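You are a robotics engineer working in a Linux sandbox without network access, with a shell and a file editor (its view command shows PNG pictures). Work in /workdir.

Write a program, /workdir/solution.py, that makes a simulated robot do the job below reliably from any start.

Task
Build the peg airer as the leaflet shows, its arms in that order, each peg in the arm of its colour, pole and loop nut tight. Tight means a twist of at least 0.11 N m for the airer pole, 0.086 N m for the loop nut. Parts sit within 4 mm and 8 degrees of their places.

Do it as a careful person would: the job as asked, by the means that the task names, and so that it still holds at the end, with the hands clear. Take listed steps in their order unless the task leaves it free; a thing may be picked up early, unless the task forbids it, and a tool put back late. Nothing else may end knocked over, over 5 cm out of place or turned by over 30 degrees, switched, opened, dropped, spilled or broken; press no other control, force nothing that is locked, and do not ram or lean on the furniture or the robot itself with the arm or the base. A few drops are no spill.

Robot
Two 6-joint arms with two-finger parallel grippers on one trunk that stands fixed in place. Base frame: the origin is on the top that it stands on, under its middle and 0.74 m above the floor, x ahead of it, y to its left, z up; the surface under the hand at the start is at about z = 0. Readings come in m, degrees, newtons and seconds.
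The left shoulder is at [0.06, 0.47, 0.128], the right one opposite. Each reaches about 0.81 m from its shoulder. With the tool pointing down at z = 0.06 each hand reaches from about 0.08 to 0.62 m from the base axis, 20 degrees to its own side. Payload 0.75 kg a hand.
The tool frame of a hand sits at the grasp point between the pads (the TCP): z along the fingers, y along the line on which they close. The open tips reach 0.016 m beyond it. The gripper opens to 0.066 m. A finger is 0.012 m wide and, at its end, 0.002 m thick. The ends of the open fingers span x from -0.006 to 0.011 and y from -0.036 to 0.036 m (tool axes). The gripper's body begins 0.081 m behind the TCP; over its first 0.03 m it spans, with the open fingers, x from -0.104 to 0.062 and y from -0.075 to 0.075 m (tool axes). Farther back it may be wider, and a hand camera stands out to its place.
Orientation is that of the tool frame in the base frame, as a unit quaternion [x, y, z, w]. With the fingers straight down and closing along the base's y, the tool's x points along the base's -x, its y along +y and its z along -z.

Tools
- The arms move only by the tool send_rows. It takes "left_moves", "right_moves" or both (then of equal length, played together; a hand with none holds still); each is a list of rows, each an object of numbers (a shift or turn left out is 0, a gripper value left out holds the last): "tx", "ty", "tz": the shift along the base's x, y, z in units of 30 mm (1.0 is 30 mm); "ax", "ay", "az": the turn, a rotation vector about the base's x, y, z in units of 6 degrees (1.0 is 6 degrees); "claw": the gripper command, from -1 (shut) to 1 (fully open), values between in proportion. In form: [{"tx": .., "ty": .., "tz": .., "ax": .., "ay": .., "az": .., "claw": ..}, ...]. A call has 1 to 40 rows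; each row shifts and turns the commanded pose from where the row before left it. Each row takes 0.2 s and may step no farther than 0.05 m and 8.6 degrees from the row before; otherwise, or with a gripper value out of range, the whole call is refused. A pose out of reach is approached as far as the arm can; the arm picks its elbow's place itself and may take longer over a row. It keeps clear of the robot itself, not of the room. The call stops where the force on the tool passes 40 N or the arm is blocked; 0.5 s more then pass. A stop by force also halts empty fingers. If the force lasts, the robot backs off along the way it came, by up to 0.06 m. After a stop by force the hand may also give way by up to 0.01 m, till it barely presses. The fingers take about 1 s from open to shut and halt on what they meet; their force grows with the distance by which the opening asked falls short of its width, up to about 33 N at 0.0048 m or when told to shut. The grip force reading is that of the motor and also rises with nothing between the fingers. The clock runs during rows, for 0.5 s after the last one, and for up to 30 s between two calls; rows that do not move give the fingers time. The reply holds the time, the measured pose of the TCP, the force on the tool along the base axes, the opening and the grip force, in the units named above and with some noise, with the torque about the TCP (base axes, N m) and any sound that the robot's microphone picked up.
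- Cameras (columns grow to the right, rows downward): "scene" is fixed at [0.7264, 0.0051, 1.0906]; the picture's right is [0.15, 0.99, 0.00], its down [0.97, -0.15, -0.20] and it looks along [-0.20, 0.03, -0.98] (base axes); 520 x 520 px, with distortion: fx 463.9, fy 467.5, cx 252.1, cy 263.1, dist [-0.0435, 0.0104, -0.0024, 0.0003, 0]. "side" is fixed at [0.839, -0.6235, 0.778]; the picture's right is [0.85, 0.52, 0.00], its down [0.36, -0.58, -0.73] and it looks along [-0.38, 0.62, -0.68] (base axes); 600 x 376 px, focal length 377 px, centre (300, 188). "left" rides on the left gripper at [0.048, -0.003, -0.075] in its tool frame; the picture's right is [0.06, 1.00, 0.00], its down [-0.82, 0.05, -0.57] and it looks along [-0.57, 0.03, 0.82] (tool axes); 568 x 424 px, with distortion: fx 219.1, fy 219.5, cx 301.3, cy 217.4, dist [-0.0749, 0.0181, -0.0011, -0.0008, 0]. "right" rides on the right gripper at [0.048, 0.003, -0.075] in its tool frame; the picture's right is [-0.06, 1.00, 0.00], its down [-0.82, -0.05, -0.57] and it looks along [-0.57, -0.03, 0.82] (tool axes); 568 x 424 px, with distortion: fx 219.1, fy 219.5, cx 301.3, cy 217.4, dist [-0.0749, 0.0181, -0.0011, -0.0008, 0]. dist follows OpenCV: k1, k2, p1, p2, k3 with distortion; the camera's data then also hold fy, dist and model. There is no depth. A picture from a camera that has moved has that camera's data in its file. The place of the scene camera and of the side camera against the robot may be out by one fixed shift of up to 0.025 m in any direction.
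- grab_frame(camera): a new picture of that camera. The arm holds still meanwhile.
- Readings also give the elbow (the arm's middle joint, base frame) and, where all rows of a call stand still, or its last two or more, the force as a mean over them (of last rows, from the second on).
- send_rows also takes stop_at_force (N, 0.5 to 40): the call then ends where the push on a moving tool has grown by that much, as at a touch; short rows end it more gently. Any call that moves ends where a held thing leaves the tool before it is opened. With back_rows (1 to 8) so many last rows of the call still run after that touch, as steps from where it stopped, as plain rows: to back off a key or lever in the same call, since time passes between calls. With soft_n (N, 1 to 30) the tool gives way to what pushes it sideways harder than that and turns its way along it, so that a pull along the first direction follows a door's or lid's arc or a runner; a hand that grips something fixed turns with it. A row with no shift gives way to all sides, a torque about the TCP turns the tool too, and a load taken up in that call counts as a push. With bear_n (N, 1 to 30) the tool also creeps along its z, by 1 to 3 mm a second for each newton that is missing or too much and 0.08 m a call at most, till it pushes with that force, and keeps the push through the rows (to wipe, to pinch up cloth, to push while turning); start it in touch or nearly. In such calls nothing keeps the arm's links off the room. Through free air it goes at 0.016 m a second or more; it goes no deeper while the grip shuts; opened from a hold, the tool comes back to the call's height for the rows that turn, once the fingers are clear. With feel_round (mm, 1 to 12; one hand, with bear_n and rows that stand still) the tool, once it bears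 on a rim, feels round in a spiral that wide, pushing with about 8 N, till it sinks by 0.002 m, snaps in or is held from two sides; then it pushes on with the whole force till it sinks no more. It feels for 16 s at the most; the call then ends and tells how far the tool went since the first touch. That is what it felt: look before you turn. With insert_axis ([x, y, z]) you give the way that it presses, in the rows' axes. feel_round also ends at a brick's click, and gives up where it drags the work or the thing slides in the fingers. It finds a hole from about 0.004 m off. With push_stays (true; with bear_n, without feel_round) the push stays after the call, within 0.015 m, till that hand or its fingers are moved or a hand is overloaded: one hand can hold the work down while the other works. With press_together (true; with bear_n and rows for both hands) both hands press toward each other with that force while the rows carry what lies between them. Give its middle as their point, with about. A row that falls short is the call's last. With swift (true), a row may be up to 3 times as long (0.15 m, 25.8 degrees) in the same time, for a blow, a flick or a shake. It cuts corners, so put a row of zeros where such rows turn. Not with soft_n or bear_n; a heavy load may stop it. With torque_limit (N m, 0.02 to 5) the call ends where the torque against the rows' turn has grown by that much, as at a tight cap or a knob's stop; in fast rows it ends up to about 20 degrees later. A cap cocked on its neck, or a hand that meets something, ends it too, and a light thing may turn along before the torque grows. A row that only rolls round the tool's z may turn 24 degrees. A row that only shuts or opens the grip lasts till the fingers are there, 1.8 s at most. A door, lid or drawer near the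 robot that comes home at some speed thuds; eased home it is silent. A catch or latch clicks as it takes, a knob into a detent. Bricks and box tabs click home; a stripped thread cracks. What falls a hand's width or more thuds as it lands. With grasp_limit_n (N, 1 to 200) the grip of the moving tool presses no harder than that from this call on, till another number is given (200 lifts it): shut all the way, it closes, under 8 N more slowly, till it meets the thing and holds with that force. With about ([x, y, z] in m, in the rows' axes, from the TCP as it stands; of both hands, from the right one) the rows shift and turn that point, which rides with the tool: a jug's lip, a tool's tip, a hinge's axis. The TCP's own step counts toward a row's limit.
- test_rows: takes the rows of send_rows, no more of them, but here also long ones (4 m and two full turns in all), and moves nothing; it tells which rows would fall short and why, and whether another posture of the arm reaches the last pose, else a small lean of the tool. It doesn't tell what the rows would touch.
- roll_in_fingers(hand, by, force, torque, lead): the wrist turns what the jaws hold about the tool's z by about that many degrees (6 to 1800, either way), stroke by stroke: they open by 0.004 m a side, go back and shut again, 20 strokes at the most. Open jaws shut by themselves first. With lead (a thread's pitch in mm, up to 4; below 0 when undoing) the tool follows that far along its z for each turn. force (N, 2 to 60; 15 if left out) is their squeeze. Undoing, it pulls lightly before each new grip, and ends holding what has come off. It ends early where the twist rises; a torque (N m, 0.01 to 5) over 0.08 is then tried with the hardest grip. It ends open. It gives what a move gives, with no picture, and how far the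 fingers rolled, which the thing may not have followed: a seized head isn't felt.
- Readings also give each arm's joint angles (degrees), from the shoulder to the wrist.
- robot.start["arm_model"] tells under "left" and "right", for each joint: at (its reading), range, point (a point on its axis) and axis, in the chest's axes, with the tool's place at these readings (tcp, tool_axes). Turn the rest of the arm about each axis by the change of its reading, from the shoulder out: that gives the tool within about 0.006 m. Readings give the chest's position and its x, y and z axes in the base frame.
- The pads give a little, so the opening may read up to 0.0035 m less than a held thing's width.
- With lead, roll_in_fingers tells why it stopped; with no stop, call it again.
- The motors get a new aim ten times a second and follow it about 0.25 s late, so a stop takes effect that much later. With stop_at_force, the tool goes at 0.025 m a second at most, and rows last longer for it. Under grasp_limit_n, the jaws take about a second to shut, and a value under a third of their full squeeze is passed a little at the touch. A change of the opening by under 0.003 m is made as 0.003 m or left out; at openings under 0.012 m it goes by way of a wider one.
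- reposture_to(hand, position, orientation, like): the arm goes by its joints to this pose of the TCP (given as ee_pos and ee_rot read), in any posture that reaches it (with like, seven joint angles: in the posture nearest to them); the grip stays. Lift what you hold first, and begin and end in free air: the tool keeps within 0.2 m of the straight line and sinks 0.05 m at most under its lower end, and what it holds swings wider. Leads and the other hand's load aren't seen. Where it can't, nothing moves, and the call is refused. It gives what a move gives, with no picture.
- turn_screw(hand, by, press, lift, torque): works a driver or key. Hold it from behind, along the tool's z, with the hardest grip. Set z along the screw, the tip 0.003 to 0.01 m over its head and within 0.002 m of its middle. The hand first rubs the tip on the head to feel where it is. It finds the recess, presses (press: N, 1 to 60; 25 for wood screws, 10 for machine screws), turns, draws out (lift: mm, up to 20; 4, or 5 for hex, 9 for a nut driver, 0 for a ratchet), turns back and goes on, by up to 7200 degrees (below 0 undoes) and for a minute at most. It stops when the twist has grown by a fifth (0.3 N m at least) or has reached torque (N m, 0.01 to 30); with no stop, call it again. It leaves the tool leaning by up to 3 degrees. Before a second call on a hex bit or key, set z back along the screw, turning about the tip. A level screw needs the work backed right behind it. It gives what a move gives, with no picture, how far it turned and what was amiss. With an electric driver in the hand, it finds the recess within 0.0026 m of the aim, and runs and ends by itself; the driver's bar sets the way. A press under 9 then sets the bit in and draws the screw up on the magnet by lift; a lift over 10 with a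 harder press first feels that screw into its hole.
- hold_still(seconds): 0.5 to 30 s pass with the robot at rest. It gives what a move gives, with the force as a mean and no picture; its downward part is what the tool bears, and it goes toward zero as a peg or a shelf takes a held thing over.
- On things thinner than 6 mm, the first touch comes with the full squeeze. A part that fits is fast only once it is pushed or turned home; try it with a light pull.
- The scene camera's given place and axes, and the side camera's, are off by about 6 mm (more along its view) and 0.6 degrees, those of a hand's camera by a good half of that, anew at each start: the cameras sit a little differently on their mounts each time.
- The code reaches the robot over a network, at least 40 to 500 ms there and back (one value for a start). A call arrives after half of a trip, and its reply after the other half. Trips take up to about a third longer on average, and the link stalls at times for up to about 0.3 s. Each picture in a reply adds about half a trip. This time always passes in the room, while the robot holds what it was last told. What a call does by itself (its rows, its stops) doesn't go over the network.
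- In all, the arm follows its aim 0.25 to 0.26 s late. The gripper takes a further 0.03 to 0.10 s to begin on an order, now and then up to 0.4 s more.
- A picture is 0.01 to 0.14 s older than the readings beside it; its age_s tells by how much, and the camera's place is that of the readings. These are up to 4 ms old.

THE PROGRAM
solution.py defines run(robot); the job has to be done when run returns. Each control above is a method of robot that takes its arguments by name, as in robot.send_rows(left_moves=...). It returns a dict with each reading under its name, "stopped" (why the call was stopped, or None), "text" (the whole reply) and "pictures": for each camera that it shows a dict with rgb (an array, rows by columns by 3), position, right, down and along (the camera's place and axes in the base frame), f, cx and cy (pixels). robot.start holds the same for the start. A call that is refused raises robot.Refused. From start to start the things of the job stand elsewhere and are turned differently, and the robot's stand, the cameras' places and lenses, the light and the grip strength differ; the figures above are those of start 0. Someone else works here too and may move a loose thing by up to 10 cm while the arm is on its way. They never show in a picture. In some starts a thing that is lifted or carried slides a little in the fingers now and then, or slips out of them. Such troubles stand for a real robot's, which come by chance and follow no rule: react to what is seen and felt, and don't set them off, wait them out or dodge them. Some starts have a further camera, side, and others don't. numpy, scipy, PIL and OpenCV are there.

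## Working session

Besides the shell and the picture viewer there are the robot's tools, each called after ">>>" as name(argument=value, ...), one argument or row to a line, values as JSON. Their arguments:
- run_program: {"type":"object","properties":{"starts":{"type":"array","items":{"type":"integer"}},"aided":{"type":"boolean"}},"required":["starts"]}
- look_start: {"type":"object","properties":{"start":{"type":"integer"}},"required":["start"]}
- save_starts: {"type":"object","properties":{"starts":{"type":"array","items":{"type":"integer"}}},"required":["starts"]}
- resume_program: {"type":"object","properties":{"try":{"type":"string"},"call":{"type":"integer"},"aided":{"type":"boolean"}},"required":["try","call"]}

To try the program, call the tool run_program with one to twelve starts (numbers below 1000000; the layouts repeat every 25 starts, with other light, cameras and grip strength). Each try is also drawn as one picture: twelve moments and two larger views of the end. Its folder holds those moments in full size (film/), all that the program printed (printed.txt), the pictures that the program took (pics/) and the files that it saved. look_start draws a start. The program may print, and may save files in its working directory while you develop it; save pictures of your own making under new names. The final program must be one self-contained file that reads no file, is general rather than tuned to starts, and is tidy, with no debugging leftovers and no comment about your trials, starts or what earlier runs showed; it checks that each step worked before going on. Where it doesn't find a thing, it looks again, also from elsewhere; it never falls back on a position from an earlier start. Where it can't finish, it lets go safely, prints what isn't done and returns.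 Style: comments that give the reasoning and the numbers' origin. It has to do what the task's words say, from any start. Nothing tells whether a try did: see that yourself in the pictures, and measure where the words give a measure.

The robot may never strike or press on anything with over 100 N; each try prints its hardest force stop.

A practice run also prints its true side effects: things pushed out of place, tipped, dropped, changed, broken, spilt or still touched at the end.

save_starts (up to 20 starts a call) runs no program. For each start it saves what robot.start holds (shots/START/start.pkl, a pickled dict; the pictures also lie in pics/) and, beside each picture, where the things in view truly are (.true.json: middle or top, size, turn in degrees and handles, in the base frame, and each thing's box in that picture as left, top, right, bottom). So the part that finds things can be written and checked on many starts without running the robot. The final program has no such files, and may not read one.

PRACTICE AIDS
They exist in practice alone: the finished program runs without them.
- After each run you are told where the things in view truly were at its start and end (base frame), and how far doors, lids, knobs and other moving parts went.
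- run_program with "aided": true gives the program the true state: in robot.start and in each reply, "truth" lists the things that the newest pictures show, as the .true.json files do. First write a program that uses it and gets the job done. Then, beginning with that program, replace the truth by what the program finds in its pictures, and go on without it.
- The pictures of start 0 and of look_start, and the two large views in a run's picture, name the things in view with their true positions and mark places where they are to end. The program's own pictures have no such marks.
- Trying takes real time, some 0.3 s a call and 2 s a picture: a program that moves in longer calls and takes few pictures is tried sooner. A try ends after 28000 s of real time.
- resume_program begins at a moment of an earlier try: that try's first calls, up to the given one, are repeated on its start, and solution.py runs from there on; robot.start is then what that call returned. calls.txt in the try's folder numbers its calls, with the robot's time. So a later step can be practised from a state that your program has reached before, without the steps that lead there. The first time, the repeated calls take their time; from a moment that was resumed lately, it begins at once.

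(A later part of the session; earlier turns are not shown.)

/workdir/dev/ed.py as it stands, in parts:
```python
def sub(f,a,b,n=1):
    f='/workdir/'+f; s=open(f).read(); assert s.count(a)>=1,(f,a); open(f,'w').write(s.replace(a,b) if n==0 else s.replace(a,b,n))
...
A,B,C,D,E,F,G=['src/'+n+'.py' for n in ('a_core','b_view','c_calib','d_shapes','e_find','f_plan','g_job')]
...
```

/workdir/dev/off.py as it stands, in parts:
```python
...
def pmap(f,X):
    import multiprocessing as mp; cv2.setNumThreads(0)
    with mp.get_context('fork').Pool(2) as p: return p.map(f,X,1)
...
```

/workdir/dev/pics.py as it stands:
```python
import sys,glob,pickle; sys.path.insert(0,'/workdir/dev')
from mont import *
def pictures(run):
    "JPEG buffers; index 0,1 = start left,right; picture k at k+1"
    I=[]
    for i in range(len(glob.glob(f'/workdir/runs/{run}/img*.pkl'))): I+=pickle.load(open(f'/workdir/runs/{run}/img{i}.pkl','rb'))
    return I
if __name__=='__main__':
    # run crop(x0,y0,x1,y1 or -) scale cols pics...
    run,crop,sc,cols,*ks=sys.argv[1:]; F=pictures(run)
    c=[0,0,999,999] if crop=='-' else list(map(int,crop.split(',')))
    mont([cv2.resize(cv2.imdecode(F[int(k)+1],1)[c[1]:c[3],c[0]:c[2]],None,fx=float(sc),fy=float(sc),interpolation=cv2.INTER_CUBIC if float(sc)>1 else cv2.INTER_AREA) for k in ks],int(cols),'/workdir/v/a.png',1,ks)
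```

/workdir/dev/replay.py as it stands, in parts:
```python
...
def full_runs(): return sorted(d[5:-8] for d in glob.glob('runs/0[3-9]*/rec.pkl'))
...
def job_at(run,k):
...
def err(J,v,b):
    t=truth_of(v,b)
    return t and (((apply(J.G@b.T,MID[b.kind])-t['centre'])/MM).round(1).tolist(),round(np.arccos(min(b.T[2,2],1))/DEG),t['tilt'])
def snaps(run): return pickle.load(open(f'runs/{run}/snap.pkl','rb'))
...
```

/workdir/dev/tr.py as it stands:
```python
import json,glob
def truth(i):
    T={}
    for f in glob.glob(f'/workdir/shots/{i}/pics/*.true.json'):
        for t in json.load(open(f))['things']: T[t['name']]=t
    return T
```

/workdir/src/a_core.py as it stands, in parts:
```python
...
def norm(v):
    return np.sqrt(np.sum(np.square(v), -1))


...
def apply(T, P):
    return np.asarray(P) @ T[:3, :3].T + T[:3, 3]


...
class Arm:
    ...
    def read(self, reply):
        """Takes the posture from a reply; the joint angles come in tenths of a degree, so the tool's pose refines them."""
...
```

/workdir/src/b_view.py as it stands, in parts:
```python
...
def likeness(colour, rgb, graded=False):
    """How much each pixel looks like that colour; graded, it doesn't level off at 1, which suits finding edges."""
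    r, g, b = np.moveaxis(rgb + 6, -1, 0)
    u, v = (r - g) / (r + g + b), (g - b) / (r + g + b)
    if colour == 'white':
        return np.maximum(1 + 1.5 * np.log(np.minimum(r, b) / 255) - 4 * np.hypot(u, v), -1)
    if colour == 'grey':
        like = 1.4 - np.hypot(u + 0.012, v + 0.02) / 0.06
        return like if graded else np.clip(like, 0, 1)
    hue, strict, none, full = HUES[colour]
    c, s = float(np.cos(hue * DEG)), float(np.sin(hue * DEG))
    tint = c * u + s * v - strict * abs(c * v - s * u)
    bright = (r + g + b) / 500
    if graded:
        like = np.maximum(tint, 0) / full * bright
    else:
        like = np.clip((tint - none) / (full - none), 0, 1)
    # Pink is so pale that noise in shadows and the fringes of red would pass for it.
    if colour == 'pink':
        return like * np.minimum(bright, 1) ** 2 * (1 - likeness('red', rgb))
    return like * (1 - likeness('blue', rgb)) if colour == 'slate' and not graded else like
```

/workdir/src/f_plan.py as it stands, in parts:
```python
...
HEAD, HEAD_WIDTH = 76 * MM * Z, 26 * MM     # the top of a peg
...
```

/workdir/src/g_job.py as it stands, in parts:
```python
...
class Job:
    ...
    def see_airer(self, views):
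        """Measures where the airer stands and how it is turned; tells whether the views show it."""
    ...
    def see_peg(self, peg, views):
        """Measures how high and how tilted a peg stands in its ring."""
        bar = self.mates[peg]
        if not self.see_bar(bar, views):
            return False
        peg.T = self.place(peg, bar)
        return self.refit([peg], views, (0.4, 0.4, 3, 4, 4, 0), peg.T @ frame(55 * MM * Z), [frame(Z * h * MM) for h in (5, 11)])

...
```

```bash
cd /workdir && cp -r src src_v7 && cat dev/off.py && cat dev/hooks.py && cat dev/final.py
```

```text
import os; os.environ['OMP_NUM_THREADS']=os.environ['OPENBLAS_NUM_THREADS']='1'
import sys,glob,time,json,itertools; sys.path.insert(0,'/workdir/dev'); os.chdir('/workdir')
for _f in sorted(glob.glob('src/*.py'))+['dev/aid.py']: exec(compile(open(_f).read(),_f,'exec'))
from mont import mont
import tr
SC=np.r_[[MM]*3,[DEG]*8,[MM]*3,[DEG]*3]
def survey_runs(): return sorted([d[5:-8] for d in glob.glob('runs/02[7-9]_*/log.pkl')],key=lambda d:int(d.split('start')[1]))
def load(run):
    S,L=pickle.load(open(f'runs/{run}/log.pkl','rb')); A={n:Arm(None,n,S) for n in ('left','right')}; V=[]; T={t['name']:t for t in S['truth']}
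    rd=lambda f:cv2.imread(f)[:,:,::-1]
    for n in A: View(A[n],dict(S['pictures'][n],rgb=rd(f'runs/{run}/pics/000_{n}.png')))
    F=[f for f in sorted(glob.glob(f'runs/{run}/pics/*.png')) if '000_' not in f.split('/')[-1]]
    for f,(n,r,g) in zip(F,L):
        A[n].read(r); v=View(A[n],dict(g['pictures'][n],rgb=rd(f))); v.truth={t['name']:t for t in g['truth']}; T.update(v.truth); V.append(v)
    return list(A.values()),V,T
def cached(run,redo=False):
    A,V,T=load(run); f=f'cache/{run}.pkl'
    if redo or not os.path.exists(f):
        P=calibrate(A,V); pickle.dump(([a.cal for a in A],P),open(f,'wb'))
    C,P=pickle.load(open(f,'rb'))
    for a,c in zip(A,C): a.cal=c
    for v in V: v.place()
    return A,V,T,P
def pmap(f,X):
    import multiprocessing as mp; cv2.setNumThreads(0)
    with mp.get_context('fork').Pool(2) as p: return p.map(f,X,1)
def bodies_from(T):
    B={}
    for n,t in T.items():
        F=frame(t['centre'][:2]+[t['foot_top_z'][0]],rz(t['yaw'])); k=n.split()[-1]; c=n.split()[0]
        if t['tilt']>5 or k=='leaflet': continue
        if k=='tray': k=n[6:]; c='grey'; F=F@frame(R=rz(-90*(k=='parts tray')))
        if k=='arm': F=F@frame([-.068,0,0])
        if k=='hub': F=F@frame(R=rz(-18))
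        B[n]=Body(k,{'foot':'slate','disc':'slate','hub':'white','nut':'white','pole':'white'}.get(k,c),F)
    return B
def rigid(P,Q):
    "2D rigid transform taking P to Q"
    p,q=P[:,:2].mean(0),Q[:,:2].mean(0); a=np.angle(np.sum(((Q[:,:2]-q)@[1,1j])*np.conj((P[:,:2]-p)@[1,1j]))); R=rz(a/DEG)
    return frame(np.r_[q,0]-R@np.r_[p,0],R)
def overlay(v,B,others=(),k=2,box=None):
    im=cv2.resize(v.rgb[:,:,::-1],None,fx=k,fy=k,interpolation=cv2.INTER_CUBIC)
    for b in B:
        for p in v.project(b.outline(v,others)[0]): cv2.circle(im,tuple(np.round(((p+.5)*k-.5)*16).astype(int).tolist()),14,(0,0,0),-1,cv2.LINE_AA,4)
    if box is not None: im=cv2.getRectSubPix(im,(box[1],box[1]),tuple(((v.project(box[0])+.5)*k).tolist()))
    return im

import pickle, traceback, time
np.set_printoptions(precision=4, suppress=True, linewidth=400)
DBG=[]; LOG=[]; REC=[]; ST={'clock':0,'truth':{},'G':np.eye(4),'pic':0}
def note(*a):
    s=' '.join(' '.join(str(np.round(x,1 if isinstance(x,np.ndarray) and abs(x).max()>1 else 2) if isinstance(x,(np.ndarray,float)) else x).split()) for x in a)
    LOG.append(f"{ST['clock']:.0f} c{len(REC)} p{ST['pic']} {s}")
TR=[]
def trace(*a): TR.append(np.round(np.r_[a]/MM,1).tolist())
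def traced():
    s=f"{len(TR)} {[t[2] for t in TR[::2]]} {TR[-1:]}"; TR.clear(); return s
def note_fit(bodies,support,fits,pivot,poses,before):
    P = frame(before[0][:3, 3]) if pivot is None else pivot
    note('  refit', 'airer' if len(bodies) > 2 else bodies[0], float(support), [round(f[0]) for f in fits] if len(fits) > 1 else '', fits[0][2] - 5, untwist(inv(P) @ poses[0] @ inv(before[0]) @ P) / np.repeat([MM, DEG], 3))
MID={'arm':(.068,0,.016),'peg':(0,0,.038),'foot':(0,0,.016),'hub':(0,0,.0185),'disc':(0,0,.006),'nut':(0,0,.025),'pole':(0,0,.076),'parts tray':(0,0,.037),'arm tray':(0,0,.012)}
def true_of(b): return next((t for n,t in ST['truth'].items() if n.endswith(b.kind) and (b.colour not in COLOURS or b.colour in n)),None)
def spy(tag,b):
    if tag=='survey':
        B=[t for t in b.scene.things if t.kind in MID and 'tray' not in t.kind and true_of(t)]
        if B:
            P=np.array([apply(t.T,MID[t.kind]) for t in B])[:,:2]; Q=np.array([true_of(t)['centre'] for t in B])[:,:2]
            ok=norm(P-Q-np.median(P-Q,0))<.02; note('survey wrong',[(str(t),(t.T[:3,3]/MM).round().tolist(),round(t.T[2,2],2),true_of(t)['centre']) for t,o in zip(B,ok) if not o]); P,Q=P[ok],Q[ok]
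            p,q=P.mean(0),Q.mean(0); R=rz(np.angle(np.sum(((Q-q)@[1,1j])*np.conj((P-p)@[1,1j])))/DEG); ST['G']=frame(np.r_[q,0]-R@np.r_[p,0],R)
        return
    t=true_of(b)
    if t and t['pic']==ST['pic']: LOG[-1]+=f" | err {((apply(ST['G']@b.T,MID[b.kind])-t['centre'])/MM).round(1).tolist()} tilt {np.arccos(min(b.T[2,2],1))/DEG:.0f}/{t['tilt']}"
def peek(J,pair):
    if 'truth' in J.robot.start:
        out=[]
        for n,p in zip(('right','left'),pair):
            J.robot.grab_frame(camera=n); SNAP.append(dict(SNAP[-1],by=('peek','')))
            out+=[(t['centre'][2],t['tilt']) if t and t['pic']==ST['pic'] else None for t in (true_of(p),true_of(J.bars[J.pegs.index(p)]))]
        note('    true',*out,true_of(J.foot)['tilt'])
IMG=[]; SNAP=[]
def jpg(rgb): return cv2.imencode('.jpg',np.ascontiguousarray(rgb[:,:,::-1]),[cv2.IMWRITE_JPEG_QUALITY,96,cv2.IMWRITE_JPEG_SAMPLING_FACTOR,cv2.IMWRITE_JPEG_SAMPLING_FACTOR_444])[1]
plain_look=Job.look
def look(J,arm):
    import sys
    v=plain_look(J,arm); f=sys._getframe(1)
    SNAP.append(dict(by=(f.f_code.co_name,f.f_back.f_code.co_name),things=[(t.kind,t.colour,t.T) for t in J.scene.things],built=[str(b) for b in J.built],loose=[str(b) for b in J.loose],load=arm.load and str(arm.load),gripped=arm.gripped,places={str(b):T for b,T in J.places.items()},cal=[a.cal for a in J.arms],G=ST['G']))
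    return v
Job.look=look
class Recorder:
    def __init__(s,robot): s.r=robot; s.start=robot.start; s.Refused=robot.Refused; s.first=s.strip(robot.start)
    def strip(s,r): return {**r,'pictures':{c:{k:v for k,v in p.items() if k!='rgb'} for c,p in r.get('pictures',{}).items()}}
    def __getattr__(s,n):
        def f(**k):
            t0=time.time(); slip=n=='send_rows' and ST.get('slip') and len(list(k.values())[0])>6
            if slip:
                (key,rows),=k.items(); m=int(RNG.integers(1,min(len(rows),13))); ST['slip']=False; note('INJECT slip',m)
                k={key:rows[:m-1]+[dict(rows[m-1],claw=ST['open']),rows[m],{'tx':0.},{'tx':0.},{'claw':-1.}]}
            if n=='send_rows' and ST.get('lift') and len(list(k.values())[0])>6:
                (key,rows),=k.items(); ST['lift']=False; slip=True; note('INJECT lift')
                k={key:[dict(rows[0],claw=-.15),*rows[1:4],{'tx':0.},{'claw':-1.},*rows[4:6]]}
            r=getattr(s.r,n)(**k)
            if slip: r['stopped']='injected'
            r=r; r['wall']=(t0,time.time(),time.process_time()); REC.append((n,k,s.strip(r))); ST['clock']=r.get('clock',ST['clock'])
            if n=='grab_frame':
                ST['pic']+=1; IMG.append(jpg(r['pictures'][k['camera']]['rgb']))
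                for t in r.get('truth',()): ST['truth'][t['name']]=dict(t,pic=ST['pic'])
            for key in r:
                if 'sound' in key or 'heard' in key: note('SOUND',r[key])
            if ST['clock']>LIMIT: raise RuntimeError('time limit')
            return r
        return f
LIMIT=2400; DROPS={}; MODES={}; RNG=np.random.default_rng()
plain_carry=Job.carry
def carry(J,arm,goal,rise):
    todo=DROPS.get(arm.load.kind)
    if todo and todo.pop(0):
        if max(abs(J.arms[arm is J.left].q-PARK)[:3])>25: J.move(J.arms[arm is J.left],PARK,False)
        ST['slip']=True; ST['open']=float(min(1,2*(arm.width+.008)/OPEN-1))
    return plain_carry(J,arm,goal,rise)
Job.carry=carry
plain_withdraw=Job.withdraw
def withdraw(J,arm):
    if arm.load and DROPS.pop('lift '+arm.load.kind,0): ST['lift']=True
    return plain_withdraw(J,arm)
Job.withdraw=withdraw
def scatter(J):
    DROPS.update(pole=[1],hub=[1],disc=[1],nut=[1],arm=[1]*5,peg=[1]*5); J.stand_airer(frame(J.scene.canopy.T[:3,3],rz(265))); foot=J.foot.T
    for b in [J.pole,J.hub,J.nut,J.disc,*J.pegs[:2],*J.bars[:4]]:
        arm=J.right if b.kind=='arm' else J.left; goal=foot@J.places[J.bars[0] if b.kind=='arm' else b]; rise=SEATS[b.kind].clear+HOVER
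        try:
            plan=cheapest(J.scene.picks(arm,b,GRIPS[b.kind][0]),J.scene.mounts(arm,b,goal,rise)[0][1])
            if plan[0]<np.inf and J.take(arm,b,plan[1]): J.withdraw(arm); J.carry(arm,goal,rise); arm.load=None; arm.jaws(OPEN)
        except Trouble as t: note('TROUBLE',t); J.back_off(arm)
    note('SCATTERED')
    for arm in J.arms[::-1]:
        for q in SURVEY*[-arm.sign,1,1,-arm.sign,1,-arm.sign]:
            try: J.move(arm,q); J.look(arm)
            except Trouble: pass
    raise RuntimeError('scattered')
plain_run=run
def run(robot):
    rec=Recorder(robot); feet=[tuple(t['centre'][:2]) for t in robot.start.get('truth',()) if t['name']=='airer foot']
    mode=MODES.get(feet[0] if feet else None,MODES.get('else'))
    if mode=='scatter': Job.clear_spot=scatter
    elif mode: DROPS.update(mode)
    try: plain_run(rec)
    except Exception: note(traceback.format_exc()); print(traceback.format_exc()[-300:])
    open('log.txt','w').write('\n'.join(LOG)+'\n'); pickle.dump((rec.first,REC),open('rec.pkl','wb'))
    IMG[:0]=[jpg(robot.start['pictures'][n]['rgb']) for n in ('left','right')]; pickle.dump(SNAP,open('snap.pkl','wb'))
    for i in range(0,len(IMG),120): pickle.dump(IMG[i:i+120],open(f'img{i//120}.pkl','wb'))
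    print([l.split(' ',3)[3] for l in LOG if 'TROUBLE' in l][:4])
"Writes the final solution.py: src without the logging lines."
import glob,re,ast,sys
L=''.join(open(f).read() for f in sorted(glob.glob('/workdir/src/*.py'))).split('\n')
s='\n'.join(l for l in L if not re.match(r'\s*(if [^:]*: )?(note|spy|peek|trace|note_fit|DBG\.append)\(',l))
ast.parse(s); left=re.findall(r'\b(note|spy|peek|traced?|DBG|ST|note_fit)[(.\[]',s); assert not left,left
open(sys.argv[1] if len(sys.argv)>1 else '/workdir/solution.py','w').write(s)
print(s.count('\n'),'lines; long:',[(i+1,len(l)) for i,l in enumerate(s.split('\n')) if len(l)>130])
```

```bash
cd /workdir && python3 - <<'E'
exec(open('/workdir/dev/ed.py').read())
sub(B,'''    # Pink is so pale that noise in shadows and the fringes of red would pass for it.
    if colour == 'pink':
        return like * np.minimum(bright, 1) ** 2 * (1 - likeness('red', rgb))
''','''    # Pink is so pale that noise in shadows and the fringes of red would pass for it, and a lit face burns out to white.
    if colour == 'pink':
        burnt = graded * np.clip((np.minimum(r, b) - 235) / 20, 0, 1) * GL
        return np.maximum(like * np.minimum(bright, 1) ** 2 * (1 - likeness('red', rgb)), burnt)
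''')
E
cat > /tmp/t10.py <<'E'
exec(open('/workdir/dev/replay.py').read())
import __main__
runs=[r for r in full_runs() if r[:3] in('041','042')]
def one(run):
    global GL,note_fit
    out=[]; S=snaps(run)
    for k,s in enumerate(S,1):
        if s['by'][0] not in ('hover','press_pair') or 'pink peg' not in s['built']: continue
        J,v=job_at(run,k); p=J.B['pink peg']
        if norm(apply(p.T,HEAD)-v.T[:3,3])>.16: continue
        row=[run,k,v.arm.name]
        for GL in (0,1):
            J,v=job_at(run,k); p=J.B['pink peg']; sup=[]
            note_fit=lambda b,s,*a:sup.append(round(float(s),2))
            J.mates={b:J.B[b.colour+(' peg' if b.kind=='arm' else ' arm')] for b in J.bars+J.pegs}
            J.see_airer([v]); J.see_peg(p,[v]); row+=[sup,err(J,v,p)]
        out.append(row)
    return out
for o in pmap(one,runs):
    for r in o: print(*r)
E
time python3 /tmp/t10.py
```

```text
  votes -2 16.0 15.0
  votes -2 16.0 15.0
  votes -4 14.85 14.0
  votes -4 14.85 14.0
  votes -2 28.68 27.0
  votes -2 28.68 27.0
  votes -4 26.89 24.0
  votes -4 26.89 24.0
  votes 2 21.0 20.0
  votes 2 21.0 20.0
  votes 2 18.0 15.54
  votes 2 18.0 15.54
  votes -2 31.83 31.0
  votes -2 31.83 31.0
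  votes -2 27.96 27.0
  votes -2 27.96 27.0
  votes -2 29.94 28.95
  votes -2 29.94 28.95
  votes 0 28.0 28.0
  votes 0 28.0 28.0
  votes 0 20.0 20.0
  votes 0 20.0 20.0
  votes -2 20.0 18.85
  votes -2 20.0 18.85
  votes 4 34.96 34.0
  votes 4 34.96 34.0
  votes 0 33.0 33.0
  votes 0 33.0 33.0
  votes 2 21.0 19.72
  votes 2 21.0 19.72
  votes 2 21.0 20.57
  votes 2 21.0 20.57
  votes 2 20.94 19.96
  votes 2 20.94 19.96
  votes 2 21.0 20.11
  votes 2 21.0 20.11
  votes 0 18.0 18.0
  votes 0 18.0 18.0
  votes 0 18.0 18.0
  votes 0 18.0 18.0
  votes -2 34.5 34.0
  votes -2 34.5 34.0
  votes 0 33.0 33.0
  votes 0 33.0 33.0
  votes 2 21.0 19.99
  votes 2 21.0 19.99
  votes 2 21.0 20.71
  votes 2 21.0 20.71
  votes -2 13.0 12.0
  votes -2 13.0 12.0
  votes 0 13.0 13.0
  votes 0 13.0 13.0
  votes 0 33.72 33.72
  votes 0 33.72 33.72
  votes 0 32.94 32.94
  votes 0 32.94 32.94
  votes 2 20.95 20.47
  votes 2 20.95 20.47
  votes 0 20.76 20.76
  votes 0 20.76 20.76
  votes -2 15.0 11.58
  votes -2 15.0 11.58
  votes 0 17.0 17.0
  votes 0 17.0 17.0
  votes 0 17.0 17.0
  votes 0 17.0 17.0
  votes -2 21.73 19.86
  votes -2 21.73 19.86
  votes 2 23.53 22.0
  votes 2 23.53 22.0
  votes 4 20.94 17.0
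  votes 4 20.94 17.0
  votes 4 21.0 19.35
  votes 4 21.0 19.35
  votes 2 21.0 20.69
  votes 2 21.0 20.69
  votes -4 22.14 15.69
  votes -4 22.14 15.69
  votes 2 24.19 22.91
  votes 2 24.19 22.91
  votes 2 22.03 20.0
  votes 2 22.03 20.0
  votes -2 22.22 17.67
  votes -2 22.22 17.67
  votes -2 22.89 15.57
  votes -2 22.89 15.57
  votes -2 20.62 19.91
  votes -2 20.62 19.91
  votes 2 19.0 18.0
  votes 2 19.0 18.0
  votes 2 34.8 34.0
  votes 2 34.8 34.0
  votes 0 33.0 33.0
  votes 0 33.0 33.0
  votes 2 35.0 34.0
  votes 2 35.0 34.0
  votes 0 34.0 34.0
  votes 0 34.0 34.0
  votes 0 17.0 17.0
  votes 0 17.0 17.0
  votes -2 18.0 17.0
  votes -2 18.0 17.0
  votes 0 34.0 34.0
  votes 0 34.0 34.0
  votes 0 20.0 20.0
  votes 0 20.0 20.0
  votes 0 19.0 19.0
  votes 0 19.0 19.0
  votes 6 30.21 27.0
  votes 6 30.21 27.0
  votes -2 26.0 25.0
  votes -2 26.0 25.0
  votes 2 21.0 19.98
  votes 2 21.0 19.98
  votes -2 18.93 18.82
  votes -2 18.93 18.82
  votes -2 18.0 17.0
  votes -2 18.0 17.0
  votes 2 18.0 17.0
  votes 2 18.0 17.0
  votes 0 35.0 35.0
  votes 0 35.0 35.0
  votes 0 35.0 35.0
  votes 0 35.0 35.0
  votes 2 21.0 18.85
  votes 2 21.0 18.85
  votes 0 21.0 21.0
  votes 0 21.0 21.0
  votes -2 19.0 18.0
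  votes -2 19.0 18.0
  votes 0 17.0 17.0
  votes 0 17.0 17.0
  votes 0 36.0 36.0
  votes 0 36.0 36.0
  votes 0 35.0 35.0
  votes 0 35.0 35.0
  votes 2 21.0 19.09
  votes 2 21.0 19.09
  votes 0 21.0 21.0
  votes 0 21.0 21.0
  votes 0 18.0 18.0
  votes 0 18.0 18.0
  votes 0 17.0 17.0
  votes 0 17.0 17.0
  votes 0 35.0 35.0
  votes 0 35.0 35.0
  votes 2 34.0 33.0
  votes 2 34.0 33.0
  votes -2 20.01 19.83
  votes -2 20.01 19.83
  votes 0 17.75 17.75
  votes 0 17.75 17.75
  votes -2 35.0 29.29
  votes -2 35.0 29.29
  votes 0 35.0 35.0
  votes 0 35.0 35.0
  votes -4 19.0 18.0
  votes -4 19.0 18.0
  votes 0 17.0 17.0
  votes 0 17.0 17.0
  votes 0 36.0 36.0
  votes 0 36.0 36.0
  votes 0 35.0 35.0
  votes 0 35.0 35.0
  votes 0 21.0 21.0
  votes 0 21.0 21.0
  votes 4 20.0 18.07
  votes 4 20.0 18.07
  votes 2 36.0 35.0
  votes 2 36.0 35.0
  votes -4 15.0 14.0
  votes -4 15.0 14.0
  votes 0 12.0 12.0
  votes 0 12.0 12.0
  votes 0 35.0 35.0
  votes 0 35.0 35.0
  votes 0 33.0 33.0
  votes 0 33.0 33.0
  votes 2 21.0 18.94
  votes 2 21.0 18.94
  votes 0 21.0 21.0
  votes 0 21.0 21.0
  votes 0 36.0 36.0
  votes 0 36.0 36.0
  votes 2 35.0 34.0
  votes 2 35.0 34.0
  votes 0 35.0 35.0
  votes 0 35.0 35.0
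  votes 0 15.0 15.0
  votes 0 15.0 15.0
  votes 0 15.0 15.0
  votes 0 15.0 15.0
  votes 2 37.0 36.0
  votes 2 37.0 36.0
  votes 0 35.0 35.0
  votes 0 35.0 35.0
  votes 0 21.0 21.0
  votes 0 21.0 21.0
  votes 0 21.0 21.0
  votes 0 21.0 21.0
  votes 0 34.95 34.95
  votes 0 34.95 34.95
  votes 2 17.0 16.0
  votes 2 17.0 16.0
  votes 0 17.0 17.0
  votes 0 17.0 17.0
  votes 0 36.0 36.0
  votes 0 36.0 36.0
  votes 4 34.42 32.0
  votes 4 34.42 32.0
  votes 2 20.0 16.27
  votes 2 20.0 16.27
  votes 0 20.0 20.0
  votes 0 20.0 20.0
  votes 0 15.0 15.0
  votes 0 15.0 15.0
  votes 0 14.0 14.0
  votes 0 14.0 14.0
  votes 2 36.0 35.0
  votes 2 36.0 35.0
  votes 0 34.84 34.84
  votes 0 34.84 34.84
  votes 2 21.0 20.23
  votes 2 21.0 20.23
  votes 2 20.0 19.0
  votes 2 20.0 19.0
041_start129 132 right [0.66, 0.0] ([1.8, 2.4, -0.6], 0, 3) [0.66, 0.0] ([1.8, 2.4, -0.6], 0, 3)
041_start129 133 right [0.67, 0.0] ([1.2, 2.2, -0.6], 0, 2) [0.67, 0.0] ([1.2, 2.2, -0.6], 0, 2)
041_start129 138 right [0.83, 0.81, 0.73] ([1.2, -0.7, -0.2], 2, 2) [0.83, 0.81, 0.73] ([1.2, -0.7, -0.2], 2, 2)
041_start129 139 right [0.78, 0.81, 0.82] ([-0.6, 1.3, 0.9], 3, 0) [0.78, 0.81, 0.82] ([-0.6, 1.3, 0.9], 3, 0)
041_start129 144 right [0.69, 0.0] ([-1.5, 0.0, -0.6], 0, 0) [0.69, 0.0] ([-1.5, 0.0, -0.6], 0, 0)
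041_start129 145 right [0.8, 0.0] ([-2.9, 0.0, -0.6], 0, 0) [0.8, 0.0] ([-2.9, 0.0, -0.6], 0, 0)
041_start130 122 right [0.57, 0.0] ([-1.2, -0.1, -0.5], 0, 1) [0.57, 0.0] ([-1.2, -0.1, -0.5], 0, 1)
041_start130 123 right [0.6, 0.0] ([-2.0, 0.6, -0.5], 0, 1) [0.6, 0.0] ([-2.0, 0.6, -0.5], 0, 1)
041_start130 128 right [0.76, 0.75, 0.69] ([-1.3, -1.3, 0.3], 6, 1) [0.76, 0.75, 0.69] ([-1.3, -1.3, 0.3], 6, 1)
041_start130 129 right [0.64, 0.73, 0.83] ([0.3, -1.4, 1.6], 1, 1) [0.64, 0.73, 0.83] ([0.3, -1.4, 1.6], 1, 1)
041_start130 134 right [0.65, 0.09] ([-2.8, 0.5, 10.5], 0, 1) [0.65, 0.09] ([-2.8, 0.5, 10.5], 0, 1)
041_start130 135 right [0.67, 0.0] ([-5.0, -0.1, 10.5], 0, 1) [0.67, 0.0] ([-5.0, -0.1, 10.5], 0, 1)
041_start130 140 right [0.66, 0.76, 0.75] ([0.1, -0.2, 1.5], 3, 1) [0.66, 0.76, 0.75] ([0.1, -0.2, 1.5], 3, 1)
041_start130 141 right [0.64, 0.64, 0.82] ([-0.7, 0.9, 1.8], 3, 1) [0.64, 0.64, 0.82] ([-0.7, 0.9, 1.8], 3, 1)
041_start130 146 right [0.59, 0.71, 0.78] ([-0.9, 0.8, 1.6], 2, 1) [0.59, 0.71, 0.78] ([-0.9, 0.8, 1.6], 2, 1)
041_start130 147 right [0.67, 0.66, 0.85] ([-0.4, 0.5, 1.9], 4, 0) [0.67, 0.66, 0.85] ([-0.4, 0.5, 1.9], 4, 0)
041_start137 117 right [0.62, 0.0] ([-2.3, 2.1, -0.5], 0, 2) [0.62, 0.0] ([-2.3, 2.1, -0.5], 0, 2)
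041_start137 118 right [0.73, 0.0] ([-2.1, 3.9, -0.5], 0, 2) [0.73, 0.0] ([-2.1, 3.9, -0.5], 0, 2)
041_start137 123 right [0.84, 0.78, 0.68] ([0.3, 0.5, -0.3], 3, 2) [0.84, 0.78, 0.68] ([0.3, 0.5, -0.3], 3, 2)
041_start137 124 right [0.84, 0.76, 0.91] ([0.9, -0.6, -0.0], 5, 2) [0.84, 0.76, 0.91] ([0.9, -0.6, -0.0], 5, 2)
041_start137 129 right [0.69, 0.0] ([-2.1, 0.2, -1.5], 0, 2) [0.69, 0.0] ([-2.1, 0.2, -1.5], 0, 2)
041_start137 130 right [0.68, 0.0] ([-2.2, 0.9, -1.5], 0, 2) [0.68, 0.0] ([-2.2, 0.9, -1.5], 0, 2)
041_start140 115 right [0.68, 0.0] ([3.6, -0.8, -0.6], 0, 1) [0.68, 0.0] ([3.6, -0.8, -0.6], 0, 1)
041_start140 116 right [0.68, 0.0] ([4.7, 0.5, -0.6], 0, 1) [0.68, 0.0] ([4.7, 0.5, -0.6], 0, 1)
041_start140 121 right [0.76, 0.71, 0.63] ([0.4, -0.9, -1.3], 4, 1) [0.76, 0.71, 0.63] ([0.4, -0.9, -1.3], 4, 1)
041_start140 122 right [0.71, 0.71, 0.86] ([1.3, -0.5, 1.0], 3, 0) [0.71, 0.71, 0.86] ([1.3, -0.5, 1.0], 3, 0)
041_start140 127 right [0.62, 0.0] ([2.6, -0.2, -0.6], 0, 0) [0.62, 0.0] ([2.6, -0.2, -0.6], 0, 0)
041_start140 128 right [0.67, 0.0] ([1.0, -0.7, -0.6], 0, 0) [0.67, 0.0] ([1.0, -0.7, -0.6], 0, 0)
041_start141 110 right [0.68, 0.0] ([-0.9, 1.7, 0.4], 0, 1) [0.68, 0.0] ([-0.9, 1.7, 0.4], 0, 1)
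041_start141 111 right [0.73, 0.0] ([-0.7, 2.0, 0.4], 0, 1) [0.73, 0.0] ([-0.7, 2.0, 0.4], 0, 1)
041_start141 116 right [0.76, 0.85, 0.68] ([-0.9, -0.5, 0.6], 3, 1) [0.76, 0.85, 0.68] ([-0.9, -0.5, 0.6], 3, 1)
041_start141 117 right [0.76, 0.83, 0.75] ([-1.3, 0.7, 1.0], 3, 0) [0.76, 0.83, 0.75] ([-1.3, 0.7, 1.0], 3, 0)
041_start141 122 right [0.54, 0.0] ([-2.4, -0.4, -0.6], 0, 0) [0.54, 0.0] ([-2.4, -0.4, -0.6], 0, 0)
041_start141 123 right [0.69, 0.0] ([-2.8, 1.0, -0.6], 0, 0) [0.69, 0.0] ([-2.8, 1.0, -0.6], 0, 0)
041_start141 128 right [0.68, 0.0] ([-3.9, 0.8, -0.6], 0, 0) [0.68, 0.0] ([-3.9, 0.8, -0.6], 0, 0)
041_start141 129 right [0.65, 0.0] ([-5.0, 1.1, -0.6], 0, 0) [0.65, 0.0] ([-5.0, 1.1, -0.6], 0, 0)
041_start147 119 right [0.64, 0.0] ([-2.2, 1.7, -0.6], 0, 0) [0.64, 0.0] ([-2.2, 1.7, -0.6], 0, 0)
041_start147 120 right [0.67, 0.0] ([-0.6, 2.2, -0.6], 0, 0) [0.67, 0.0] ([-0.6, 2.2, -0.6], 0, 0)
041_start147 125 right [0.79, 0.76, 0.76] ([0.4, -0.5, -0.2], 2, 0) [0.79, 0.76, 0.76] ([0.4, -0.5, -0.2], 2, 0)
041_start147 126 right [0.76, 0.75, 0.83] ([-0.0, -0.6, 1.2], 0, 1) [0.76, 0.75, 0.83] ([-0.0, -0.6, 1.2], 0, 1)
041_start147 131 right [0.67, 0.0] ([-2.4, 0.1, -0.6], 0, 1) [0.67, 0.0] ([-2.4, 0.1, -0.6], 0, 1)
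041_start147 132 right [0.74, 0.0] ([-4.5, 0.6, -0.6], 0, 1) [0.74, 0.0] ([-4.5, 0.6, -0.6], 0, 1)
041_start147 137 right [0.76, 0.75, 0.79] ([-0.3, -0.8, 0.9], 0, 1) [0.75, 0.75, 0.81] ([-0.3, -0.7, 0.9], 0, 1)
041_start147 138 right [0.71, 0.78, 0.86] ([-0.4, -0.8, 0.9], 0, 1) [0.71, 0.78, 0.86] ([-0.4, -0.8, 0.9], 0, 1)
041_start148 135 right [0.71, 0.0] ([-0.5, 2.4, -0.6], 0, 1) [0.71, 0.0] ([-0.5, 2.4, -0.6], 0, 1)
041_start148 136 right [0.67, 0.0] ([-1.3, 3.8, -0.6], 0, 1) [0.67, 0.0] ([-1.3, 3.8, -0.6], 0, 1)
041_start148 141 right [0.75, 0.84, 0.75] ([-0.2, -0.5, 0.2], 3, 1) [0.75, 0.84, 0.75] ([-0.2, -0.5, 0.2], 3, 1)
041_start148 142 right [0.73, 0.76, 0.73] ([-1.1, -0.8, 0.0], 4, 2) [0.73, 0.76, 0.73] ([-1.1, -0.8, 0.0], 4, 2)
041_start148 147 right [0.72, 0.0] ([0.6, -0.4, -1.6], 0, 2) [0.72, 0.0] ([0.6, -0.4, -1.6], 0, 2)
041_start148 148 right [0.72, 0.0] ([0.3, 0.1, -1.6], 0, 2) [0.72, 0.0] ([0.3, 0.1, -1.6], 0, 2)
041_start156 123 right [0.58, 0.0] ([0.1, -0.5, -0.6], 0, 1) [0.58, 0.0] ([0.1, -0.5, -0.6], 0, 1)
041_start156 124 right [0.6, 0.0] ([-0.9, 0.9, -0.6], 0, 1) [0.6, 0.0] ([-0.9, 0.9, -0.6], 0, 1)
041_start156 129 right [0.77, 0.8, 0.86] ([0.8, -0.1, 0.2], 1, 1) [0.77, 0.8, 0.86] ([0.8, -0.1, 0.2], 1, 1)
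041_start156 130 right [0.73, 0.69, 0.85] ([0.6, -0.9, 0.6], 1, 0) [0.73, 0.69, 0.85] ([0.6, -0.9, 0.6], 1, 0)
041_start156 135 right [0.62, 0.0] ([-4.6, -0.0, -0.6], 0, 0) [0.62, 0.0] ([-4.6, -0.0, -0.6], 0, 0)
041_start156 136 right [0.5, 0.0] ([-8.6, -1.4, -0.6], 0, 0) [0.5, 0.0] ([-8.6, -1.4, -0.6], 0, 0)
042_start200 122 right [0.73, 0.0] ([3.2, -0.1, -0.6], 0, 1) [0.73, 0.0] ([3.2, -0.1, -0.6], 0, 1)
042_start200 123 right [0.68, 0.0] ([3.9, -0.1, -0.6], 0, 1) [0.68, 0.0] ([3.9, -0.1, -0.6], 0, 1)
042_start200 128 right [0.72, 0.85, 0.7] ([-1.7, 0.5, 0.1], 5, 1) [0.72, 0.85, 0.7] ([-1.7, 0.5, 0.1], 5, 1)
042_start200 129 right [0.79, 0.73, 0.79] ([2.2, -1.0, 0.4], 4, 0) [0.79, 0.73, 0.79] ([2.2, -1.0, 0.4], 4, 0)
042_start200 134 right [0.68, 0.0] ([3.7, -0.3, -0.6], 0, 0) [0.68, 0.0] ([3.7, -0.3, -0.6], 0, 0)
042_start200 135 right [0.65, 0.0] ([2.7, -0.4, -0.6], 0, 0) [0.65, 0.0] ([2.7, -0.4, -0.6], 0, 0)
042_start200 142 right [0.78, 0.87, 0.59] ([1.7, -0.6, 0.5], 3, 0) [0.78, 0.87, 0.59] ([1.7, -0.6, 0.5], 3, 0)
042_start210 117 right [0.7, 0.0] ([-4.0, 2.9, -0.6], 0, 0) [0.7, 0.0] ([-4.0, 2.9, -0.6], 0, 0)
042_start210 119 right [0.74, 0.0] ([-3.3, 1.0, -0.6], 0, 0) [0.74, 0.0] ([-3.3, 1.0, -0.6], 0, 0)
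042_start210 120 right [0.77, 0.0] ([-2.3, 0.7, -0.6], 0, 0) [0.77, 0.0] ([-2.3, 0.7, -0.6], 0, 0)
042_start210 125 right [0.59, 0.26] ([-2.5, 1.2, -0.6], 0, 0) [0.7, 0.71, 0.64] ([-0.7, 0.4, 0.2], 1, 0)
042_start210 131 right [0.7, 0.41, 0.28] ([-0.4, 0.6, -11.3], 0, 0) [0.76, 0.81, 0.78] ([-0.3, 0.8, 0.4], 1, 0)
042_start210 132 right [0.74, 0.37, 0.51] ([0.3, -0.3, 0.8], 2, 0) [0.72, 0.78, 0.82] ([0.3, -0.4, 1.2], 1, 0)
042_start210 137 right [0.58, 0.0] ([-2.4, 0.3, 10.5], 0, 0) [0.58, 0.0] ([-2.4, 0.3, 10.5], 0, 0)
042_start210 138 right [0.68, 0.0] ([-3.5, 0.3, 10.5], 0, 0) [0.68, 0.0] ([-3.5, 0.3, 10.5], 0, 0)
042_start210 143 right [0.62, 0.32] ([-2.9, 0.7, 10.5], 0, 0) [0.7, 0.78, 0.8] ([-0.6, 0.2, 1.0], 0, 0)
042_start210 149 right [0.7, 0.42, 0.46] ([-0.7, -0.9, 0.5], 2, 0) [0.73, 0.82, 0.76] ([-0.5, -0.8, 1.1], 2, 0)
042_start210 150 right [0.71, 0.41, 0.45] ([0.2, -0.0, 1.6], 1, 0) [0.7, 0.8, 0.76] ([0.2, -0.0, 1.4], 1, 0)
042_start210 157 right [0.59, 0.27] ([-4.0, 1.6, -0.5], 0, 0) [0.63, 0.82, 0.71] ([-0.2, 0.7, 1.1], 1, 0)
042_start210 165 right [0.62, 0.27] ([-3.8, 1.5, -0.5], 0, 0) [0.68, 0.79, 0.77] ([-0.2, 0.8, 0.8], 0, 0)
042_start214 108 right [0.56, 0.0] ([-2.9, 1.0, -0.6], 0, 1) [0.56, 0.0] ([-2.9, 1.0, -0.6], 0, 1)
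042_start214 109 right [0.61, 0.0] ([-1.7, 1.0, -0.6], 0, 1) [0.61, 0.0] ([-1.7, 1.0, -0.6], 0, 1)
042_start214 114 right [0.72, 0.81, 0.77] ([1.2, -1.6, -0.7], 4, 1) [0.72, 0.81, 0.77] ([1.2, -1.6, -0.7], 4, 1)
042_start214 115 right [0.7, 0.76, 0.7] ([1.2, -1.7, 0.6], 2, 0) [0.7, 0.76, 0.7] ([1.2, -1.7, 0.6], 2, 0)
042_start214 120 right [0.66, 0.0] ([-2.2, -0.2, -0.6], 0, 0) [0.66, 0.0] ([-2.2, -0.2, -0.6], 0, 0)
042_start214 121 right [0.69, 0.0] ([-3.7, -0.4, -0.6], 0, 0) [0.69, 0.0] ([-3.7, -0.4, -0.6], 0, 0)
042_start214 129 right [0.67, 0.73, 0.77] ([1.4, -2.2, 0.3], 2, 0) [0.67, 0.73, 0.77] ([1.4, -2.2, 0.3], 2, 0)
042_start214 130 right [0.61, 0.8, 0.67] ([0.6, -1.9, 0.6], 1, 0) [0.61, 0.8, 0.67] ([0.6, -1.9, 0.6], 1, 0)
042_start214 137 right [0.66, 0.87, 0.75] ([1.2, -2.3, 0.6], 2, 0) [0.66, 0.87, 0.75] ([1.2, -2.3, 0.6], 2, 0)
042_start217 116 right [0.67, 0.0] ([-2.2, 4.0, -0.6], 0, 1) [0.67, 0.0] ([-2.2, 4.0, -0.6], 0, 1)
042_start217 117 right [0.6, 0.0] ([-1.0, 3.6, -0.6], 0, 1) [0.6, 0.0] ([-1.0, 3.6, -0.6], 0, 1)
042_start217 122 right [0.77, 0.75, 0.71] ([-1.0, 0.2, 0.2], 4, 1) [0.77, 0.75, 0.71] ([-1.0, 0.2, 0.2], 4, 1)
042_start217 123 right [0.73, 0.67, 0.71] ([0.7, -0.1, 1.1], 3, 0) [0.73, 0.67, 0.71] ([0.7, -0.1, 1.1], 3, 0)
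042_start217 128 right [0.72, 0.0] ([-6.4, 0.8, -0.6], 0, 0) [0.72, 0.0] ([-6.4, 0.8, -0.6], 0, 0)
042_start217 129 right [0.67, 0.0] ([-9.1, 1.3, -0.6], 0, 0) [0.67, 0.0] ([-9.1, 1.3, -0.6], 0, 0)
042_start217 136 right [0.69, 0.72, 0.78] ([1.1, -0.1, 1.3], 4, 0) [0.69, 0.72, 0.78] ([1.1, -0.1, 1.3], 4, 0)
042_start218 108 right [0.67, 0.0] ([2.5, 0.6, 0.4], 0, 0) [0.67, 0.0] ([2.5, 0.6, 0.4], 0, 0)
042_start218 109 right [0.61, 0.0] ([1.9, 0.7, 0.4], 0, 0) [0.61, 0.0] ([1.9, 0.7, 0.4], 0, 0)
042_start218 114 right [0.75, 0.83, 0.79] ([-0.9, 0.2, -0.2], 3, 0) [0.75, 0.83, 0.79] ([-0.9, 0.2, -0.2], 3, 0)
042_start218 115 right [0.74, 0.79, 0.75] ([-0.6, 1.0, 0.6], 2, 0) [0.74, 0.79, 0.75] ([-0.6, 1.0, 0.6], 2, 0)
042_start218 120 right [0.8, 0.85, 0.55] ([0.1, 0.2, 0.7], 0, 0) [0.8, 0.85, 0.55] ([0.1, 0.2, 0.7], 0, 0)
042_start218 121 right [0.72, 0.84, 0.77] ([-1.0, 0.4, 0.5], 2, 0) [0.72, 0.84, 0.77] ([-1.0, 0.4, 0.5], 2, 0)
042_start218 129 right [0.69, 0.0] ([2.8, 0.8, -0.6], 0, 0) [0.69, 0.0] ([2.8, 0.8, -0.6], 0, 0)
042_start218 130 right [0.63, 0.0] ([4.0, 0.6, -0.6], 0, 0) [0.63, 0.0] ([4.0, 0.6, -0.6], 0, 0)
042_start218 137 right [0.7, 0.84, 0.79] ([0.3, 0.8, 0.8], 2, 0) [0.7, 0.84, 0.79] ([0.3, 0.8, 0.8], 2, 0)
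042_start220 111 right [0.65, 0.0] ([1.5, -0.4, -0.6], 0, 2) [0.65, 0.0] ([1.5, -0.4, -0.6], 0, 2)
042_start220 112 right [0.63, 0.0] ([1.4, 0.5, -0.6], 0, 2) [0.63, 0.0] ([1.4, 0.5, -0.6], 0, 2)
042_start220 117 right [0.84, 0.79, 0.67] ([-0.7, -0.6, 0.6], 4, 2) [0.84, 0.79, 0.67] ([-0.7, -0.6, 0.6], 4, 2)
042_start220 118 right [0.8, 0.71, 0.67] ([1.0, -0.2, 0.9], 5, 0) [0.8, 0.71, 0.67] ([1.0, -0.2, 0.9], 5, 0)
042_start220 123 right [0.67, 0.0] ([-1.0, -0.8, -0.6], 0, 0) [0.67, 0.0] ([-1.0, -0.8, -0.6], 0, 0)
042_start220 124 right [0.68, 0.0] ([0.5, 0.2, -0.6], 0, 0) [0.68, 0.0] ([0.5, 0.2, -0.6], 0, 0)
042_start224 110 right [0.56, 0.0] ([1.7, 0.7, -0.6], 0, 2) [0.56, 0.0] ([1.7, 0.7, -0.6], 0, 2)
042_start224 111 right [0.56, 0.0] ([2.1, 0.9, -0.6], 0, 2) [0.56, 0.0] ([2.1, 0.9, -0.6], 0, 2)
042_start224 116 right [0.81, 0.72, 0.75] ([0.2, 0.1, -0.7], 4, 2) [0.81, 0.72, 0.75] ([0.2, 0.1, -0.7], 4, 2)
042_start224 117 right [0.76, 0.68, 0.63] ([0.5, 0.7, 0.1], 1, 0) [0.76, 0.68, 0.63] ([0.5, 0.7, 0.1], 1, 0)
042_start224 122 right [0.58, 0.0] ([2.5, 0.5, -0.6], 0, 0) [0.58, 0.0] ([2.5, 0.5, -0.6], 0, 0)
042_start224 123 right [0.61, 0.0] ([0.3, 0.2, -0.6], 0, 0) [0.61, 0.0] ([0.3, 0.2, -0.6], 0, 0)
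real	2m41.388s
user	5m2.429s
sys	0m1.223s
```

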